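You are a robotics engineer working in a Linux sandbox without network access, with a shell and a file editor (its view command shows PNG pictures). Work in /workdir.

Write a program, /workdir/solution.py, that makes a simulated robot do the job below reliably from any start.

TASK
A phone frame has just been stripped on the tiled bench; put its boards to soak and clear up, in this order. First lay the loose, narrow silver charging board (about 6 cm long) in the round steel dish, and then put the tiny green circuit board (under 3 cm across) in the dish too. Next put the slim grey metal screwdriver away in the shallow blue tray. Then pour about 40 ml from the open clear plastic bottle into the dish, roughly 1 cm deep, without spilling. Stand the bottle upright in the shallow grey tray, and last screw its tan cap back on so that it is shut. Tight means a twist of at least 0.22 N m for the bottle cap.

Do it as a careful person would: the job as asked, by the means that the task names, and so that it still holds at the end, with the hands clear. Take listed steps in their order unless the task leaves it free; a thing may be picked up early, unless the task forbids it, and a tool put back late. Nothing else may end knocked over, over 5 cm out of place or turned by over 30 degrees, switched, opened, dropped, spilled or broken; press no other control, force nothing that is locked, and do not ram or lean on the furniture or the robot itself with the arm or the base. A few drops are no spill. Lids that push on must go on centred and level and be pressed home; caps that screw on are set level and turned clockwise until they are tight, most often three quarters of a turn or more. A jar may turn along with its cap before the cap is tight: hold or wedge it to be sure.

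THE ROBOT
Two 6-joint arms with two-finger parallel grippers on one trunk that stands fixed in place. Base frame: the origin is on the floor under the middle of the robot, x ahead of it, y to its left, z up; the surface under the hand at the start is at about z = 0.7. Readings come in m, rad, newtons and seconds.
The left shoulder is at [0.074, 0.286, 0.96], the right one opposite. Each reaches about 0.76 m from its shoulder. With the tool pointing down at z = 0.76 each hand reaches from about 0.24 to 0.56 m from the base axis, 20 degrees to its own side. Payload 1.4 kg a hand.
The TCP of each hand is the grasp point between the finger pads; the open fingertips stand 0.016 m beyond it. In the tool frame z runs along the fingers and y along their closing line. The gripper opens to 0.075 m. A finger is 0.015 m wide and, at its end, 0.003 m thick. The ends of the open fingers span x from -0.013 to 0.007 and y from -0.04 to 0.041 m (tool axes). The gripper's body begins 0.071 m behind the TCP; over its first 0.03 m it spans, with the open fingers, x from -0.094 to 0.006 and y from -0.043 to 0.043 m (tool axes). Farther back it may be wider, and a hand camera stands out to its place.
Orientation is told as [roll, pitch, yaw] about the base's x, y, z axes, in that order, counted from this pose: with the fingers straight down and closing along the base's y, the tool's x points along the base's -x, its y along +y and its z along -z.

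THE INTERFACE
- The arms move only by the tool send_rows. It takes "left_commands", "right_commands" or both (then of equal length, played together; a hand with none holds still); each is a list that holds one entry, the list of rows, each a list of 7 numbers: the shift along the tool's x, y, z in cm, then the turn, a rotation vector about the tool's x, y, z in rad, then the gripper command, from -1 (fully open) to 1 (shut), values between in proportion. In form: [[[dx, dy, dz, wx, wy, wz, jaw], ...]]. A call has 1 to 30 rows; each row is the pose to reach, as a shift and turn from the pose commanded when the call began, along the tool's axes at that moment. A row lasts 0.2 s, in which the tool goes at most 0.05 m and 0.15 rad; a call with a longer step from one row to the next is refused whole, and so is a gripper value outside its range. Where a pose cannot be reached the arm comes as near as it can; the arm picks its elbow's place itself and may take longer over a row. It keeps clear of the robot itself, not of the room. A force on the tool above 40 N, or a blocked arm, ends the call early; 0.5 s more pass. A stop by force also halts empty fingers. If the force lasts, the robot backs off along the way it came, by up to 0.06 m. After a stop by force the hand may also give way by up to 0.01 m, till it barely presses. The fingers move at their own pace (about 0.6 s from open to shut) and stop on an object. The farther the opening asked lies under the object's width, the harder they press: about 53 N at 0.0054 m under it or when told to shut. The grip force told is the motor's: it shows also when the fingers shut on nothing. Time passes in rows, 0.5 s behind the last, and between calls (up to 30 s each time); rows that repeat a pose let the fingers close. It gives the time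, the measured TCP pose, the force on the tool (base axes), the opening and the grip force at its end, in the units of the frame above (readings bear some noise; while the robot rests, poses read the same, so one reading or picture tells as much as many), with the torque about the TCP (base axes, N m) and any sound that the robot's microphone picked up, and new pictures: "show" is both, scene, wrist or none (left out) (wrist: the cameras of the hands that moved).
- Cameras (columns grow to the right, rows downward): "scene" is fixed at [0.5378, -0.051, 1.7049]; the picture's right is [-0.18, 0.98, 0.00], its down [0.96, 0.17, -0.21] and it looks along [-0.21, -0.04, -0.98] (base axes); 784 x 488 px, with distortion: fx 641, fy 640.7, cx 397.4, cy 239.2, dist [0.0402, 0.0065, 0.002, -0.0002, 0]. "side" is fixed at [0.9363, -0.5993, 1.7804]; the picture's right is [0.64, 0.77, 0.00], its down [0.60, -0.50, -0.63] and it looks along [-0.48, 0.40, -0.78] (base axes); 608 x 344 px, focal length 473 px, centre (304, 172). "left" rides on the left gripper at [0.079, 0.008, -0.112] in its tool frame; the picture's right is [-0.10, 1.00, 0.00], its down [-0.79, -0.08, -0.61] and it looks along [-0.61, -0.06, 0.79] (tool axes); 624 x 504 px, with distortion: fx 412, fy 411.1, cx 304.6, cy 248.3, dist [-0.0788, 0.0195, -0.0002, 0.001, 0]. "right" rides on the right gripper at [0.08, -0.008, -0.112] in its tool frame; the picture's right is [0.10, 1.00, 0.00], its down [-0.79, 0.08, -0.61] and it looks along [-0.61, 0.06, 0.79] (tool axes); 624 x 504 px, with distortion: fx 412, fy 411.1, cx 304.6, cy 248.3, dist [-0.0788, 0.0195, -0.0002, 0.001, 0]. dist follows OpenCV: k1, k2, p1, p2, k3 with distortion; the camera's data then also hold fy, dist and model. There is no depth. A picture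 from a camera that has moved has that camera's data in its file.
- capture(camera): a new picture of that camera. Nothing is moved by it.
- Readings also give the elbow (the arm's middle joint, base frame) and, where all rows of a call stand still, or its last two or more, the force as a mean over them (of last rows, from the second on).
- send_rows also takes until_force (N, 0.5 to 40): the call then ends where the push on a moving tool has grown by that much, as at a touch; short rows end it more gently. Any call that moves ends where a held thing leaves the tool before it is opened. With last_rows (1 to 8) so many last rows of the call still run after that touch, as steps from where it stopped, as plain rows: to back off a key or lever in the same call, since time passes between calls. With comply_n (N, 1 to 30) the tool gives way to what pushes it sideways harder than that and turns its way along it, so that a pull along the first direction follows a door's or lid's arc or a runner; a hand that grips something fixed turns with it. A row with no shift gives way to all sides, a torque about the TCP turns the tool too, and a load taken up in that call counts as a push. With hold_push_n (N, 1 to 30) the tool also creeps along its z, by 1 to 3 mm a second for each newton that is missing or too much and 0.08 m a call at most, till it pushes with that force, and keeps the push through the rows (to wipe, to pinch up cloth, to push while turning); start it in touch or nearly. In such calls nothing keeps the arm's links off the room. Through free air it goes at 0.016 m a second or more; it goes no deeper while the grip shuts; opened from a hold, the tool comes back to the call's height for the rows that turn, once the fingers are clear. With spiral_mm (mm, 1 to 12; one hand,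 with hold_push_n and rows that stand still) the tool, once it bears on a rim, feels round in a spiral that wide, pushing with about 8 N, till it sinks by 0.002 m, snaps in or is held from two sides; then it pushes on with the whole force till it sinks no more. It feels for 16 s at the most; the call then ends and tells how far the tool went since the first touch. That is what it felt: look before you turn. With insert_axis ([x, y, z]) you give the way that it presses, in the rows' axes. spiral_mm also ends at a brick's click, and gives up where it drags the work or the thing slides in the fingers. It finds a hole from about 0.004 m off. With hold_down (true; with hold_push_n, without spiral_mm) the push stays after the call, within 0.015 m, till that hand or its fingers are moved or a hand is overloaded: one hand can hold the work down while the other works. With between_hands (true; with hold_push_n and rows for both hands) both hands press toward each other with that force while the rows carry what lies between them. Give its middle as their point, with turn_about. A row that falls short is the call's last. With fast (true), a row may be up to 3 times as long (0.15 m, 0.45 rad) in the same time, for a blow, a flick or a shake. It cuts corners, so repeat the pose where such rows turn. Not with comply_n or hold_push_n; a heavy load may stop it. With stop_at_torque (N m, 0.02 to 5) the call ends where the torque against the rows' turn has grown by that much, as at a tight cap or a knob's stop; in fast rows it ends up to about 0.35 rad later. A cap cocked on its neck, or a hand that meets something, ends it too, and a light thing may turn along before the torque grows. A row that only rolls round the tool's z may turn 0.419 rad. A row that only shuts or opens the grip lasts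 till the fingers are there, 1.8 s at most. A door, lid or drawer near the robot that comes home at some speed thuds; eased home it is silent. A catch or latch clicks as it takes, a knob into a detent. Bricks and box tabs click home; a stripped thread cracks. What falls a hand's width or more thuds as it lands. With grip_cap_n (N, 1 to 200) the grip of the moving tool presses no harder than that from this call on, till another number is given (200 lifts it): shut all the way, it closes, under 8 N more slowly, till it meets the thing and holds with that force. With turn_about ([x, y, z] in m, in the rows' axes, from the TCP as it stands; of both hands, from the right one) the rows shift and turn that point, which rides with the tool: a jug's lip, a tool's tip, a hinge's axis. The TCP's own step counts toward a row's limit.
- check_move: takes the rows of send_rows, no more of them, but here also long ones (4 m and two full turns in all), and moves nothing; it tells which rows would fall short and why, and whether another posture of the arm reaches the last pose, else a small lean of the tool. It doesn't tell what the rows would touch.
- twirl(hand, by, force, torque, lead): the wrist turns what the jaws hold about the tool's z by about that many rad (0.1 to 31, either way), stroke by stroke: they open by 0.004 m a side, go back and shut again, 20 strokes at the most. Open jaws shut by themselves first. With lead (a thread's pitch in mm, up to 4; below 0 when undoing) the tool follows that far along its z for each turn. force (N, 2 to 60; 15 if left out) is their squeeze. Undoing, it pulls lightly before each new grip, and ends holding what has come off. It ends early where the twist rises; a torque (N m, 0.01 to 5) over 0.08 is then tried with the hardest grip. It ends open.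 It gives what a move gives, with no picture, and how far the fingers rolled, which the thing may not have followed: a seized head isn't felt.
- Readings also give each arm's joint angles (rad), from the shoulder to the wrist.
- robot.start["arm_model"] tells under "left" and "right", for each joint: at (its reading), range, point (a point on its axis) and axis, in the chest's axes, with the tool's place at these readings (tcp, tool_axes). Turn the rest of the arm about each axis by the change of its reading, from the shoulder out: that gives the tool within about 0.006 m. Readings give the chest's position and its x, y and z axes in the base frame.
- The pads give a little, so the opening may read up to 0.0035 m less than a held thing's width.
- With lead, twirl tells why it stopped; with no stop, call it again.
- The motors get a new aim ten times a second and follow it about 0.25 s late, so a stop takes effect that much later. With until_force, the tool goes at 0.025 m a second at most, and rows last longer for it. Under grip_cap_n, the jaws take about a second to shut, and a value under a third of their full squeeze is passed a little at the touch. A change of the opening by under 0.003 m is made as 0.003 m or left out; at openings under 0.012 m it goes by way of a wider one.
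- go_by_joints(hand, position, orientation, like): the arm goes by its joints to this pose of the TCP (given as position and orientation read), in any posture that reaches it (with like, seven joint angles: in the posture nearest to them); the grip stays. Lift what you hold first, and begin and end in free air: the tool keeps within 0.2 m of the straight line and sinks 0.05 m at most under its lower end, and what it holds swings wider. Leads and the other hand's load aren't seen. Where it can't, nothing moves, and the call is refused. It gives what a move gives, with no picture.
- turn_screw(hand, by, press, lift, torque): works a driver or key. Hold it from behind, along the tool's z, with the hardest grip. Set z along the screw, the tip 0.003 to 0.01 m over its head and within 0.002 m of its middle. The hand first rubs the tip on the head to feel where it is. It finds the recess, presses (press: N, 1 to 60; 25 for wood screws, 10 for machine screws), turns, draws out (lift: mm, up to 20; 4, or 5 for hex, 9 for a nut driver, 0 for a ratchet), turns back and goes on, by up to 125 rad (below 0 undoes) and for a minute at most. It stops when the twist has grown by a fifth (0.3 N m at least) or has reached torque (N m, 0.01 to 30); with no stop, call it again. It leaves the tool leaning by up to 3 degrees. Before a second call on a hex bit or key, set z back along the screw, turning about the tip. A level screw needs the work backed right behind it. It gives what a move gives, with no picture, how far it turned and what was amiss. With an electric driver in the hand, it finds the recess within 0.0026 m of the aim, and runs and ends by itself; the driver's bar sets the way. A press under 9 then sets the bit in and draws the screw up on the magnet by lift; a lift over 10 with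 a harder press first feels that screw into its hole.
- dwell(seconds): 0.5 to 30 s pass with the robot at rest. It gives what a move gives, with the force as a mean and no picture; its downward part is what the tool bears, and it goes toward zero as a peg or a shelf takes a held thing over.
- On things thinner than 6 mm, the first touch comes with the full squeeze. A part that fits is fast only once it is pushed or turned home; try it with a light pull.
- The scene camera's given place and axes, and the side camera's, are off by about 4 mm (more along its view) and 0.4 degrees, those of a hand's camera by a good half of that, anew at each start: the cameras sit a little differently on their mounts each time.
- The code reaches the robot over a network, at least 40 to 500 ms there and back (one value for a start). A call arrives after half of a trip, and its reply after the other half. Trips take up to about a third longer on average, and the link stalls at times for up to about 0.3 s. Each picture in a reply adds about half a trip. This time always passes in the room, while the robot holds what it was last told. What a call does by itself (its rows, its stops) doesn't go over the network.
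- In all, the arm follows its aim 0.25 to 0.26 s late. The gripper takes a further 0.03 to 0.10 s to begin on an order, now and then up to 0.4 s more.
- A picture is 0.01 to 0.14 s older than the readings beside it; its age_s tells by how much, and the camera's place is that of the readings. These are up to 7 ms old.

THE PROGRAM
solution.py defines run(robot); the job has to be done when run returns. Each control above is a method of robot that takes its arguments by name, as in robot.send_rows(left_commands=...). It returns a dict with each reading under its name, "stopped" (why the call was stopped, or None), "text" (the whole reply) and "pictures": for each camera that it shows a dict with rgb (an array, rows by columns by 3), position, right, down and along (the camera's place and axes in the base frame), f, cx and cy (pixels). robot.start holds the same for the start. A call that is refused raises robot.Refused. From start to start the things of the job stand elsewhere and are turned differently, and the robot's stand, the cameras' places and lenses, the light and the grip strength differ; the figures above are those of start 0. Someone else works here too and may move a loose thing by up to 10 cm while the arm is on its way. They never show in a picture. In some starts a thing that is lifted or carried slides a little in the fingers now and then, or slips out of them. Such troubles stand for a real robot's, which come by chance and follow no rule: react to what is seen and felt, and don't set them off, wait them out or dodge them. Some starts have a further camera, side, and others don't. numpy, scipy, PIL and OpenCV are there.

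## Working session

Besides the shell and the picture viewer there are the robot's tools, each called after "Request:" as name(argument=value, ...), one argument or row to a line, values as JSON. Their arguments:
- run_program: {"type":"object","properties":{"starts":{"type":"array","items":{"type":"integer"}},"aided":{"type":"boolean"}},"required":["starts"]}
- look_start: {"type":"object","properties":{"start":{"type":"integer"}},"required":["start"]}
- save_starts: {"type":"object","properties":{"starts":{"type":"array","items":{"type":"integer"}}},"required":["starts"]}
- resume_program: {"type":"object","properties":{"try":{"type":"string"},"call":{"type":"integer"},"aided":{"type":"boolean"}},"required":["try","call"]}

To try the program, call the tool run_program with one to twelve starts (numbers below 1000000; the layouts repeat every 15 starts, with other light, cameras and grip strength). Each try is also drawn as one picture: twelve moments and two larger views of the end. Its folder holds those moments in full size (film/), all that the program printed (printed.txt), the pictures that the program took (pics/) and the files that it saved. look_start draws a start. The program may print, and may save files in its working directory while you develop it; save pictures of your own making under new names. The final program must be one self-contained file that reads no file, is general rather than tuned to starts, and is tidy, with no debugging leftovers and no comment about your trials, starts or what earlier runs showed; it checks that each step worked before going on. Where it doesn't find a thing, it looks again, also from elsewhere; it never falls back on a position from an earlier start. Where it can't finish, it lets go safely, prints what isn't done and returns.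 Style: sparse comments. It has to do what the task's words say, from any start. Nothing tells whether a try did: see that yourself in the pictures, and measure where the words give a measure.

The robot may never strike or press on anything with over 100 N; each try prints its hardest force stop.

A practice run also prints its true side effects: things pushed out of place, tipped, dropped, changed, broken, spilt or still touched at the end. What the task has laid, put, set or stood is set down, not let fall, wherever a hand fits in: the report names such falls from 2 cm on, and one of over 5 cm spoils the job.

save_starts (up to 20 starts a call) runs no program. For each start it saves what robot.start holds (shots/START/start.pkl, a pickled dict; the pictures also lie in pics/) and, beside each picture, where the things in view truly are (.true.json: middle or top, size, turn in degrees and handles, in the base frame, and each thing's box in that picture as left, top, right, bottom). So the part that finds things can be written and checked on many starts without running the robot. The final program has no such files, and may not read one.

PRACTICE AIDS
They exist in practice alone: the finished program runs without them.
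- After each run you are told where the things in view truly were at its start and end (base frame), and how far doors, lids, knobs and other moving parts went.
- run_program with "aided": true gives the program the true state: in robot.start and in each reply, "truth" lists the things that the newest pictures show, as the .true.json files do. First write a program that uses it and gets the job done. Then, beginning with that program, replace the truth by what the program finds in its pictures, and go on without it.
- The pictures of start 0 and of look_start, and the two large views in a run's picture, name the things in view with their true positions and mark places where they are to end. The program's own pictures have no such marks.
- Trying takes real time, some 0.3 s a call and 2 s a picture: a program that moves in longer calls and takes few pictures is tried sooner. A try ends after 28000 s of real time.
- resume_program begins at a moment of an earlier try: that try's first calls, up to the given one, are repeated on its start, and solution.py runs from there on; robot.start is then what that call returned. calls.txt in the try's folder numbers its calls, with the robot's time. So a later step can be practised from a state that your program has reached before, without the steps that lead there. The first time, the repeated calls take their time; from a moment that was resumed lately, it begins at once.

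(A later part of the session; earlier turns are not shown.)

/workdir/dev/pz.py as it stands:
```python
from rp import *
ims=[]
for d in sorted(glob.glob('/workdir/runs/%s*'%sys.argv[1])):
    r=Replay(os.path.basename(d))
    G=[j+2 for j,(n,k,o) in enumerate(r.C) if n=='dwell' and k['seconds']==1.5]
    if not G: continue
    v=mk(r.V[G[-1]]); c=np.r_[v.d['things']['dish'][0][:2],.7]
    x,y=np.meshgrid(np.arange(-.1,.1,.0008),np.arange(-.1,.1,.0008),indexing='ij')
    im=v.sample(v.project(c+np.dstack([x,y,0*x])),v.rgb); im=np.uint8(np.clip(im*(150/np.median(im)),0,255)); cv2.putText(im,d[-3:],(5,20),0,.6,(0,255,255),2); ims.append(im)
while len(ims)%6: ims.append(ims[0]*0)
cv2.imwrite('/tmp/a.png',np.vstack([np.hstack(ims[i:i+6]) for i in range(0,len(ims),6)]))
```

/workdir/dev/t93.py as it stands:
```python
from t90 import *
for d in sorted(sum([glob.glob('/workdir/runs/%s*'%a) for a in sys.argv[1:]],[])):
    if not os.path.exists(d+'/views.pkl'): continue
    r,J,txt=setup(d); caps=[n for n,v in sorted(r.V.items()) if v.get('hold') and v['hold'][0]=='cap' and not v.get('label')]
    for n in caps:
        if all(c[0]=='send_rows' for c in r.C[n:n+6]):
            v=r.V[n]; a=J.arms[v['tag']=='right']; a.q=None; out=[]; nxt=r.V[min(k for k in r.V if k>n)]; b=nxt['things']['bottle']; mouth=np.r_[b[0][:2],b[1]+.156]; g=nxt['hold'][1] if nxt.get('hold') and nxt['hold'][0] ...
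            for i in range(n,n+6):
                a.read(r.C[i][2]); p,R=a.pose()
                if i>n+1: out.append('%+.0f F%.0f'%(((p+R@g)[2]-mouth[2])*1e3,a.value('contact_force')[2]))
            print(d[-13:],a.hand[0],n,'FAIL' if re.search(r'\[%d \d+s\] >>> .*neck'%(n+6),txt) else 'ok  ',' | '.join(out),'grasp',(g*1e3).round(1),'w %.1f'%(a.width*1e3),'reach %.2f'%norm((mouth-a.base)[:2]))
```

```bash
cd /workdir/dev; export OMP_NUM_THREADS=1; for d in ../runs/063*; do echo $d; grep -E "SLID|depth|peak" $d/notes.txt | cut -c1-120 | sed 's/ [0-9]*s\]/]/; s/depth [-0-9.]* tilt//' | awk '{printf "%s; ", $0} END {print ""}' ; done; python t93.py 063; python pz.py 063
```

```text
../runs/063_start1020
[141] SLID [-4.  0. 70.] 59.0; [147]  89.0 ml 3; [153]  91.0 ml 0; [159]  93.0 ml 0; [165]  95.0 ml 0; [171]  97.0 ml 0; [177]  99.1 ml 0; [183]  101.6 ml 3; [189]  104.8 ml 3; [190] SLID [-8.  0. 65.] 56.0; [196]  102.8 ml 0; [202]  106.4 ml 29; [204]  106.4 ml 28; [210]  109.2 ml 39; [212]  109.2 ml 39; [225] SLID [-5.  0. 58.] 53.0; [307] peak MB 337; 
../runs/063_start1021
[125] SLID [ 4. -0. 67.] 57.0; [133] SLID [-3. -0. 70.] 60.0; [139]  89.0 ml 0; [145]  91.0 ml 3; [151]  93.0 ml 0; [157]  95.0 ml 0; [163]  97.0 ml 0; [169]  99.1 ml 0; [175]  101.6 ml 0; [181]  104.8 ml 23; [183]  104.8 ml 23; [189]  108.2 ml 41; [191]  108.2 ml 41; [197] SLID [-0. -0. 68.] 58.0; [271] peak MB 335; 
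../runs/063_start1022
[112] SLID [-4. -0. 80.] 56.0; [126]  90.0 ml 3; [132]  92.0 ml 0; [138]  94.0 ml 0; [144]  96.0 ml 0; [150]  98.0 ml 0; [156]  100.3 ml 0; [162]  103.0 ml 14; [164]  103.0 ml 9; [166]  103.0 ml 13; [168]  103.0 ml 14; [174]  106.8 ml 28; [176]  106.8 ml 29; [182]  109.6 ml 39; [184]  109.6 ml 38; [190]  110.3 ml 39; [310] peak MB 337; 
../runs/063_start1023
[116] SLID [-4. -0. 71.] 59.0; [130]  90.0 ml 0; [136]  92.0 ml 0; [142]  94.0 ml 0; [148]  96.0 ml 0; [154]  98.0 ml 0; [160]  100.3 ml 0; [166]  103.0 ml 12; [168]  103.0 ml 11; [174]  106.8 ml 33; [176]  106.8 ml 33; [182]  108.4 ml 40; [184]  108.4 ml 40; [264] peak MB 326; 
../runs/063_start1024
[116] SLID [-3. -0. 74.] 60.0; [129]  90.0 ml 0; [135]  92.0 ml 0; [141]  94.0 ml 0; [147]  96.0 ml 0; [153]  98.0 ml 0; [159]  100.3 ml 0; [165]  103.0 ml 0; [171]  106.8 ml 3; [172] SLID [-6. -0. 71.] 52.0; [178]  100.3 ml 3; [184]  103.1 ml 10; [186]  103.1 ml 10; [192]  106.9 ml 13; [198]  112.9 ml 49; [200]  112.9 ml 50; [289] peak MB 321; 
../runs/063_start1025
[119] SLID [-3. -0. 70.] 60.0; [133]  90.0 ml 3; [139]  92.0 ml 0; [145]  94.0 ml 0; [151]  96.0 ml 0; [157]  98.0 ml 0; [163]  100.3 ml 0; [169]  103.0 ml 19; [171]  103.0 ml 23; [173]  103.0 ml 18; [175]  103.0 ml 19; [176] SLID [-5. -0. 70.] 56.0; [182]  99.9 ml 21; [188]  102.1 ml 19; [194]  105.0 ml 27; [196]  105.0 ml 26; [202]  107.8 ml 39; [204]  107.8 ml 36; [210]  108.9 ml 42; [212]  108.9 ml 43; [218] SLID [-2. -0. 69.] 53.0; [300] peak MB 333; 
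../runs/063_start1031
[143] SLID [-11.   0.  73.] 65.0; [156]  90.0 ml 0; [162]  92.0 ml 0; [168]  94.0 ml 0; [174]  96.0 ml 0; [180]  98.0 ml 0; [186]  100.3 ml 12; [188]  100.3 ml 14; [194]  103.0 ml 34; [196]  103.0 ml 33; [197] SLID [-7.  0. 71.] 63.0; [203]  101.5 ml 36; [205]  101.5 ml 35; [211]  102.1 ml 37; [217]  102.6 ml 38; [223]  102.9 ml 39; [301] peak MB 342; 
063_start1020 r 260 ok   -6 F4 | -8 F0 | -11 F-1 | -17 F0 grasp [-0.3  0.  16.9] w 31.5 reach 0.30
063_start1021 r 225 ok   -3 F2 | -5 F-2 | -8 F0 | -13 F-0 grasp [-0.  -0.  15.1] w 31.7 reach 0.32
063_start1022 r 221 FAIL -4 F3 | -3 F2 | -1 F4 | -2 F8 grasp [ 2.   0.  15.7] w 31.4 reach 0.34
063_start1022 r 235 FAIL -4 F3 | -3 F0 | -1 F4 | -2 F8 grasp [ 2.   0.  15.6] w 31.4 reach 0.35
063_start1022 r 249 FAIL -4 F3 | -3 F2 | -1 F4 | -1 F9 grasp [ 1.9  0.  16.1] w 31.4 reach 0.35
063_start1022 r 263 ok   -4 F2 | -5 F2 | -12 F0 | -17 F-1 grasp [ 1.8  0.  16.3] w 31.4 reach 0.35
063_start1023 r 214 ok   -5 F1 | -4 F0 | -8 F-1 | -14 F0 grasp [-0.1  0.  15.2] w 31.8 reach 0.30
063_start1024 r 231 ok   -5 F2 | -4 F-0 | -9 F-0 | -14 F1 grasp [ 1.5  0.  14.6] w 31.3 reach 0.35
063_start1025 r 249 ok   -5 F3 | -5 F1 | -12 F-0 | -16 F-1 grasp [-0.9  0.  15.3] w 31.5 reach 0.29
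063_start1031 r 256 ok   -5 F1 | -7 F0 | -14 F-1 | -17 F0 grasp [ 0.5  0.  14.5] w 31.5 reach 0.37
```

View /tmp/a.png

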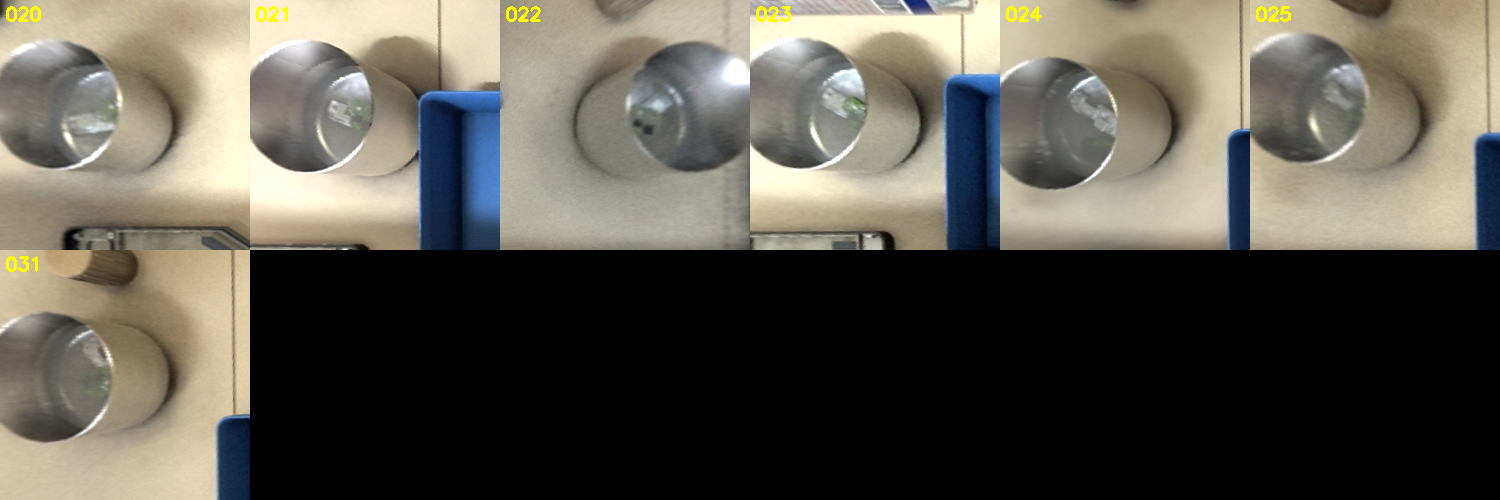

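```bash
cd /workdir/dev; wc -l p_*.py; cat p_pour.py
```

```text
  165 p_arm.py
  145 p_cap.py
  135 p_eyes.py
  228 p_job.py
  132 p_kin.py
  145 p_plan.py
  276 p_pour.py
   22 p_run.py
  278 p_view.py
  196 p_world.py
 1722 total


LIP = np.array([0.012, 0, 0.156])
TILTS, LIP_HEIGHTS = rad([60, 75, 85, 95, 105, 118]), [0.135, 0.095, 0.074, 0.066, 0.064, 0.064]
ROLLS = rad([100, 50, 0, -50, -100])
BACK_OFF, CAP_GRASP = 0.09, 0.159
DOSE, ML_PER_M = 40, 4600
ML_PER_DEGREE = rad([96, 100, 104, 108, 118]), [12, 9, 5.5, 3.5, 1.5]
DEPTHS = np.arange(-24, 88) * 0.00025


def depth_in(before, after, known):
    """The liquid's depth, from two unrolled pictures of the dish's far wall and its depth in the first.

    Refraction lifts the floor's edge, which tells the depth roughly; the top of the bluer band tells it closely."""
    old, new = (np.gradient(np.exp(wall[..., 0]), axis=0)[12:] for wall in (before, after))
    lift = np.argmax([(old[:36] * new[k:k + 36]).sum() / norm(new[k:k + 36]) for k in range(24)])
    rough = known + (DEPTHS[lift] - DEPTHS[0]) / 0.37
    steps = np.correlate(np.median((after - before)[..., 1], 1), np.repeat([0.1, -0.1], 10), "same") * (DEPTHS < 0.018)
    top = DEPTHS[steps > 0.028].max(initial=0)
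    if top < known + 0.002:
        return rough
    close = DEPTHS[(steps * (DEPTHS > top - 0.0025)).argmax()]
    return close + 0.3 * np.clip(rough - close, -0.002, 0.002)


class Pourer(Tidier):
    """Pours with one hand while the other hand's camera watches the level."""

    def __init__(self, robot):
        super().__init__(robot)
        self.poured, self.tilt, self.viewpoints = 0, rad(88), []

    def tilted(self, hold, tilt, toward, spin):
        """The tool's pose that keeps the bottle's lip over the dish."""
        frame = turn_about(UP, toward) @ turn_about([0, 1.0, 0], tilt)
        lip = self.things["dish"].foot + UP * np.interp(tilt, TILTS, LIP_HEIGHTS) - heading(toward) * 0.013
        return hold.tool(lip - frame @ LIP, frame @ turn_about(UP, spin))

    def pouring_strain(self, arm, hold, toward, spin):
        balls = np.vstack([hand_balls(0.07) + [0, 0, 0, 0.008], hold.balls])
        return np.mean([self.strain(arm, *self.tilted(hold, tilt, toward, spin), balls, ["bottle"], [0, CARRY] if tilt == TILTS[0] else [0])
                        for tilt in TILTS], 0)

    def choose_pour(self, arm, hold):
        toward, spin = grid(rad(np.arange(0, 360, 10)), rad(np.arange(-100, 101, 10)))
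        cost = 0.4 * abs(spin) + self.pouring_strain(arm, hold, toward, spin)
        return cost.min(), toward[cost.argmin()], spin[cost.argmin()]

    def capping_strain(self, arm, feet):
        return np.mean([self.strain(arm, feet + UP * CAP_GRASP, tool_axes(bearing(feet - arm.base) + roll), hand_balls(0.04), ["bottle", "cap"])
                        for roll in ROLLS], 0)

    def choose_stand(self, arm, hold):
        """Where in the grey tray the bottle can be stood, let go of, and capped from above."""
        x, y = grid(np.linspace(-0.04, 0.04, 5), [-0.01, 0, 0.01])
        feet = self.things["grey tray"].carry(np.c_[x, y, 0 * x + FLOORS["grey tray"]])
        spot, yaw = grid(range(len(x)), rad(np.arange(0, 360, 10)))
        p, R = hold.tool(feet[spot], turn_about(UP, yaw))
        cost = (5 * abs(x) + 20 * abs(y) + 2 * np.min([self.capping_strain(each, feet) for each in self.arms], 0))[spot]
        cost += self.strain(arm, p, R, hand_balls(FULL_OPENING), ["bottle"], [0, CARRY, -R[:, :, 2] * BACK_OFF])
        return cost.min(), p[cost.argmin()], R[cost.argmin()]

    def choose_clasp(self, bottle):
        """The arm and tool pose for taking the bottle by its sides."""
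        least, best = np.inf, None
        for arm, lean, height in itertools.product(self.arms, rad([58, 65, 72]), (0.07, 0.08)):
            yaw = bearing(bottle.foot - arm.base) + rad(np.arange(-60, 61, 5))
            p, R = np.tile(bottle.foot + UP * height, (len(yaw), 1)), tool_axes(yaw, lean)
            cost = self.strain(arm, p, R, hand_balls(FULL_OPENING), ["bottle"], [0, UP * 0.015, -R[:, :, 2] * BACK_OFF])
            cost += 50 * height + 20 * max(lean - rad(65), 0)
            k = (cost + 0.3 * norm(arm.reach(p, R)[0] - arm.q, axis=1) + 0.3 * abs(yaw - yaw.mean())).argmin()
            if cost[k] < least:
                hold = Hold(bottle, p[k], R[k])
                total = cost[k] + self.choose_pour(arm, hold)[0] + self.choose_stand(arm, hold)[0]
                least, best = (total, (arm, p[k], R[k])) if total < least else (least, best)
        if not best:
            raise Trouble("no hand can get at the bottle")
        return best

    def look_at_bottle(self, views, span):
        """Fit the bottle's outline from first guesses up to span round its last place."""
        old, shifts = self.things["bottle"], np.arange(-span, span + 1e-6, 0.01)
        guesses = [old.shifted([x, y, 0]) for x in shifts for y in shifts]
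        counts = [refine(views, guess, (12, 6, 2.5), 0.002) for guess in guesses]
        if max(counts) < 35 * (len(views) + 1):
            self.doubts.append(old)
            raise Trouble("the bottle is not where it was seen")
        found = guesses[np.argmax(counts)]
        self.things["bottle"] = old.shifted(found.pose - old.pose)
        return found.foot

    def look_across(self, view):
        """Correct the bottle's place only across the line of sight."""
        bottle, seen = self.things["bottle"], copy.copy(self.things["bottle"])
        refine([view], seen, (12, 6, 2.5), 0.002)
        across = heading(bearing(bottle.foot - view.t) + np.pi / 2)
        bottle.pose = bottle.pose + across * np.clip((seen.foot - bottle.foot) @ across, -0.006, 0.006)

    def clasp(self, arm, p, R, just_seen=False):
        """Close in on the bottle by sight, since it only just fits between the fingers."""
        arm.jaw, back, grasp = -1.0, -R[:, 2] * BACK_OFF, p - self.things["bottle"].foot
        self.go(arm, p + back, R)
        for share, span in ((1, 0.03), (0.7, 0.01)):
            arm.line(p + back * share, R)
            if just_seen:
                self.look_across(self.shoot(arm))
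            else:
                self.look_at_bottle([self.shoot(arm)], span)
            p = self.things["bottle"].foot + grasp
            arm.line(p + back * share, R)
        arm.settle(p + back * 0.6, R, 0.0006)
        arm.line(p, R, step=0.005)
        arm.grip(0, rows=4, grip_cap_n=200)
        if not 0.06 < arm.width < 0.072:
            raise Trouble("the bottle is not between the fingers")

    def unclasp(self, arm):
        arm.grip(FULL_OPENING)
        p, R = arm.pose()
        arm.line(p - R[:, 2] * BACK_OFF, R, step=0.006)

    def has_slid(self, arm):
        """Look how the bottle lies in the hand, and go by that if it has changed."""
        view, seen = self.shoot(arm), copy.copy(arm.hold)
        view.t, view.R = arm.eye, arm.lens
        seen.foot, seen.axes, fit = bottle_in_hand(view, seen.foot, seen.axes)
        if fit > 22 and norm(seen.balls - arm.hold.balls, axis=1).max() > 0.006:
            arm.hold = seen
        return arm.hold is seen

    def regrip(self, reason):
        self.put_back()
        raise Trouble(reason)

    def take_bottle(self):
        self.need("bottle", "dish", "grey tray")
        arm, p, R = self.choose_clasp(self.things["bottle"])
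        self.clasp(arm, p, R)
        p, R = arm.pose()
        arm.hold = Hold(self.things.pop("bottle"), p, R)
        arm.line(p + UP * 0.015, R, step=0.004)
        arm.line(p + UP * 0.015 - R[:, 2] * BACK_OFF / 2, R, step=0.008)
        if self.has_slid(arm):
            across, _, height = -arm.hold.foot @ arm.hold.axes
            if height > 0.093 or abs(across) > 0.018:
                self.regrip("the bottle has slid too far in the fingers")
        return arm

    def choose_watch(self, arm, pourer):
        """A pose from which the free hand sees the dish's far wall, low enough for the liquid to show."""
        dish = self.things["dish"]
        yaw, roll, slope, distance = grid(rad(np.arange(0, 360, 15)), rad(np.arange(-90, 91, 30)), rad([30, 35, 42]), [0.22, 0.26, 0.3, 0.34, 0.38])
        sight = heading(yaw) * np.cos(slope)[:, None] - UP * np.sin(slope)[:, None]
        R = turn(sight * roll[:, None]) @ tool_axes(yaw, np.arccos(-GAZE[0]) - slope)
        eyes = dish.foot + UP * 0.02 - sight * distance[:, None]
        p = eyes - R @ arm.eye
        cost = self.strain(arm, p, R, hand_balls(FULL_OPENING), shifts=[0]) + 6 * distance + 2 * slope + 0.1 * abs(roll)
        free = np.isfinite(cost)
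        apart = self.gap_between_arms(arm, arm.reach(p[free], R[free])[0], hand_balls(FULL_OPENING))
        cost[free] += np.where(apart > 0, 0.003 / (abs(apart) + 0.0005), np.inf)
        rays = np.linspace(dish.foot + UP * 0.012 + heading(yaw + np.array([[-0.7], [0], [0.7]])) * 0.038, eyes, 30)
        gaps = [thing.distance(rays) for thing in self.things.values() if thing is not dish]
        gaps.append(self.distance_to(pourer, rays, [pourer.q, self.claims[pourer][0]]) - 0.007)
        cost = np.where(np.min(gaps, (0, 1, 2)) > 0, cost + 0.1 / (p[:, 0] - 0.16).clip(1e-3), np.inf)
        k = cheapest(cost + sum(2 * (norm(eyes - tried, axis=1) < 0.07) for tried in self.viewpoints), "the free hand cannot watch the dish")
        self.viewpoints.append(eyes[k])
        return p[k], R[k]

    def sight_dish(self, arm):
        """A picture of the dish, and its place in it."""
        view, dish = self.shoot(arm), copy.copy(self.things["dish"])
        if refine([view], dish, (6, 4, 2.5), 0.003) < 45 or norm(dish.foot - self.things["dish"].foot) > 0.012:
            del self.things["dish"]
            raise Trouble("the dish is not under the bottle")
        return view, dish

    def prepare_pour(self, arm):
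        """Bring both hands into place, so far apart that the robot will not halt them with the bottle tilted."""
        watcher = self.other(arm)
        for _ in range(3):
            cost, *way = self.choose_pour(arm, arm.hold)
            if np.isinf(cost):
                self.regrip("the dish is out of reach with this grip")
            poses = [self.tilted(arm.hold, tilt, *way) for tilt in TILTS]
            self.go(arm, poses[0][0] + CARRY, poses[0][1])
            if not self.has_slid(arm):
                break
        self.claims, watcher.jaw = {arm: [arm.solve(*pose) for pose in poses]}, -1.0
        self.go(watcher, *self.choose_watch(watcher, arm))
        nearer = watcher.pose()[0] - self.sight_dish(watcher)[1].foot
        if arm.is_hindered([arm.solve(p + nearer / norm(nearer) * 0.015, R) for p, R in poses]):
            raise Trouble("the hands are too close together at the dish")
        arm.line(*poses[0], step=0.008)
        return way

    def gauge(self, arm, first, dish, known):
        """The still liquid's depth; first is the hand's picture of the dish at the known depth."""
        z, around = np.meshgrid(DEPTHS + FLOORS["dish"], np.linspace(-0.7, 0.7, 70), indexing="ij")
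        wall = dish.foot + heading(bearing(dish.foot - first.t) + around) * (0.0368 + 0.18 * z)[..., None] + UP * z[..., None]
        depths = [self.poured / ML_PER_M]
        while len(depths) < 2 or len(depths) < 6 and abs(depths[-1] - depths[-2]) > 0.0007:
            self.robot.dwell(seconds=1.5)
            view, seen = self.shoot(arm), copy.copy(dish)
            # A resting arm creeps, and its readings tell only a part of that.
            view.t, view.R = first.t + view.given[0] - first.given[0], view.given[1] @ first.given[1].T @ first.R
            if refine([view], seen, (8, 6, 4, 2.5)) < 30 or norm(seen.foot - dish.foot) > 0.01:
                raise Trouble("the dish is no longer under the bottle")
            depths.append(depth_in(first.sample(first.project(wall)), view.sample(view.project(wall + seen.foot - dish.foot)), known))
        return np.median(depths[1:][-3:]) if len(depths) == 6 else depths[-1]

    def pour(self):
        """Let out a little at a time, tilting back in between, since only still liquid shows its level."""
        arm = self.holder() or self.take_bottle()
        if "dish" not in self.things:
            self.need("dish")
        way, watcher = self.prepare_pour(arm), self.other(arm)
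        (first, dish), known = self.sight_dish(watcher), self.poured / ML_PER_M
        for _ in range(24):
            if self.poured > DOSE - 2 or self.tilt >= TILTS[-1]:
                break
            if self.has_slid(arm):
                leaning = np.arccos((arm.pose()[1] @ arm.hold.axes)[2, 2])
                self.tilt -= max(TILTS[0] - leaning, 0) + rad(1)
                cheapest(self.pouring_strain(arm, arm.hold, *np.vstack(way)), "the bottle has slid too far to pour this way")
                arm.line(*self.tilted(arm.hold, TILTS[0], *way), step=0.008)
            wanted = min(24, DOSE - self.poured)
            tilt = min(self.tilt + rad(wanted / np.interp(self.tilt, *ML_PER_DEGREE)), TILTS[-1])
            path = [arm.solve(*self.tilted(arm.hold, each, *way)) for each in tilt - (tilt - TILTS[0]) * np.linspace(1, 0, 26) ** 2]
            try:
                arm.follow(path)
                self.tilt = tilt
                self.robot.dwell(seconds=3)
                arm.follow(path[::-2] + path[:1])
            except Stopped:
                arm.glide(path[:1], 0.6)
                if not arm.holds:
                    raise
            try:
                self.poured = self.gauge(watcher, first, dish, known) * ML_PER_M
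            except Trouble:
                # Once the liquid flows, a step gives about what it is meant to.
                self.poured += wanted * (self.poured > 3)
                raise
        p, R = self.tilted(arm.hold, TILTS[0], *way)
        arm.line(p + CARRY, R, step=0.008)
        self.claims = {}
        verdict = "Poured" if abs(self.poured - DOSE) < 0.25 * DOSE else f"Not done as asked: instead of {DOSE} ml, poured"
        print(f"{verdict} about {self.poured:.0f} ml.")
        return True

    def stand(self):
        arm = self.holder() or self.take_bottle()
        for _ in range(2):
            cost, p, R = self.choose_stand(arm, arm.hold)
            if np.isinf(cost):
                self.regrip("the grey tray is out of reach with this grip")
            self.go(arm, p + CARRY, R)
            view, tray = self.overhead(), self.things["grey tray"].foot[:2]
            scores, poses = view.scores("grey tray", tray - 0.11, tray + 0.11, view.free)
            if norm(poses[scores.argmax(), :2] - tray) < 0.012:
                break
            self.need("grey tray")
        else:
            self.go(arm, p + CARRY, R)
        if self.has_slid(arm):
            return False
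        arm.line(p + UP * 0.015, R, step=0.008)
        arm.settle(p + UP * 0.015, R)
        arm.line(p, R, step=0.003, push=2)
        (p, R), hold, arm.hold = arm.pose(), arm.hold, None
        self.things["bottle"] = Thing("bottle", (p + R @ hold.foot) * [1, 1, 0], BENCH + FLOORS["grey tray"])
        self.unclasp(arm)
        self.look_at_bottle([self.shoot(arm)], 0.01)
        self.finished.add("bottle")
        return True
```

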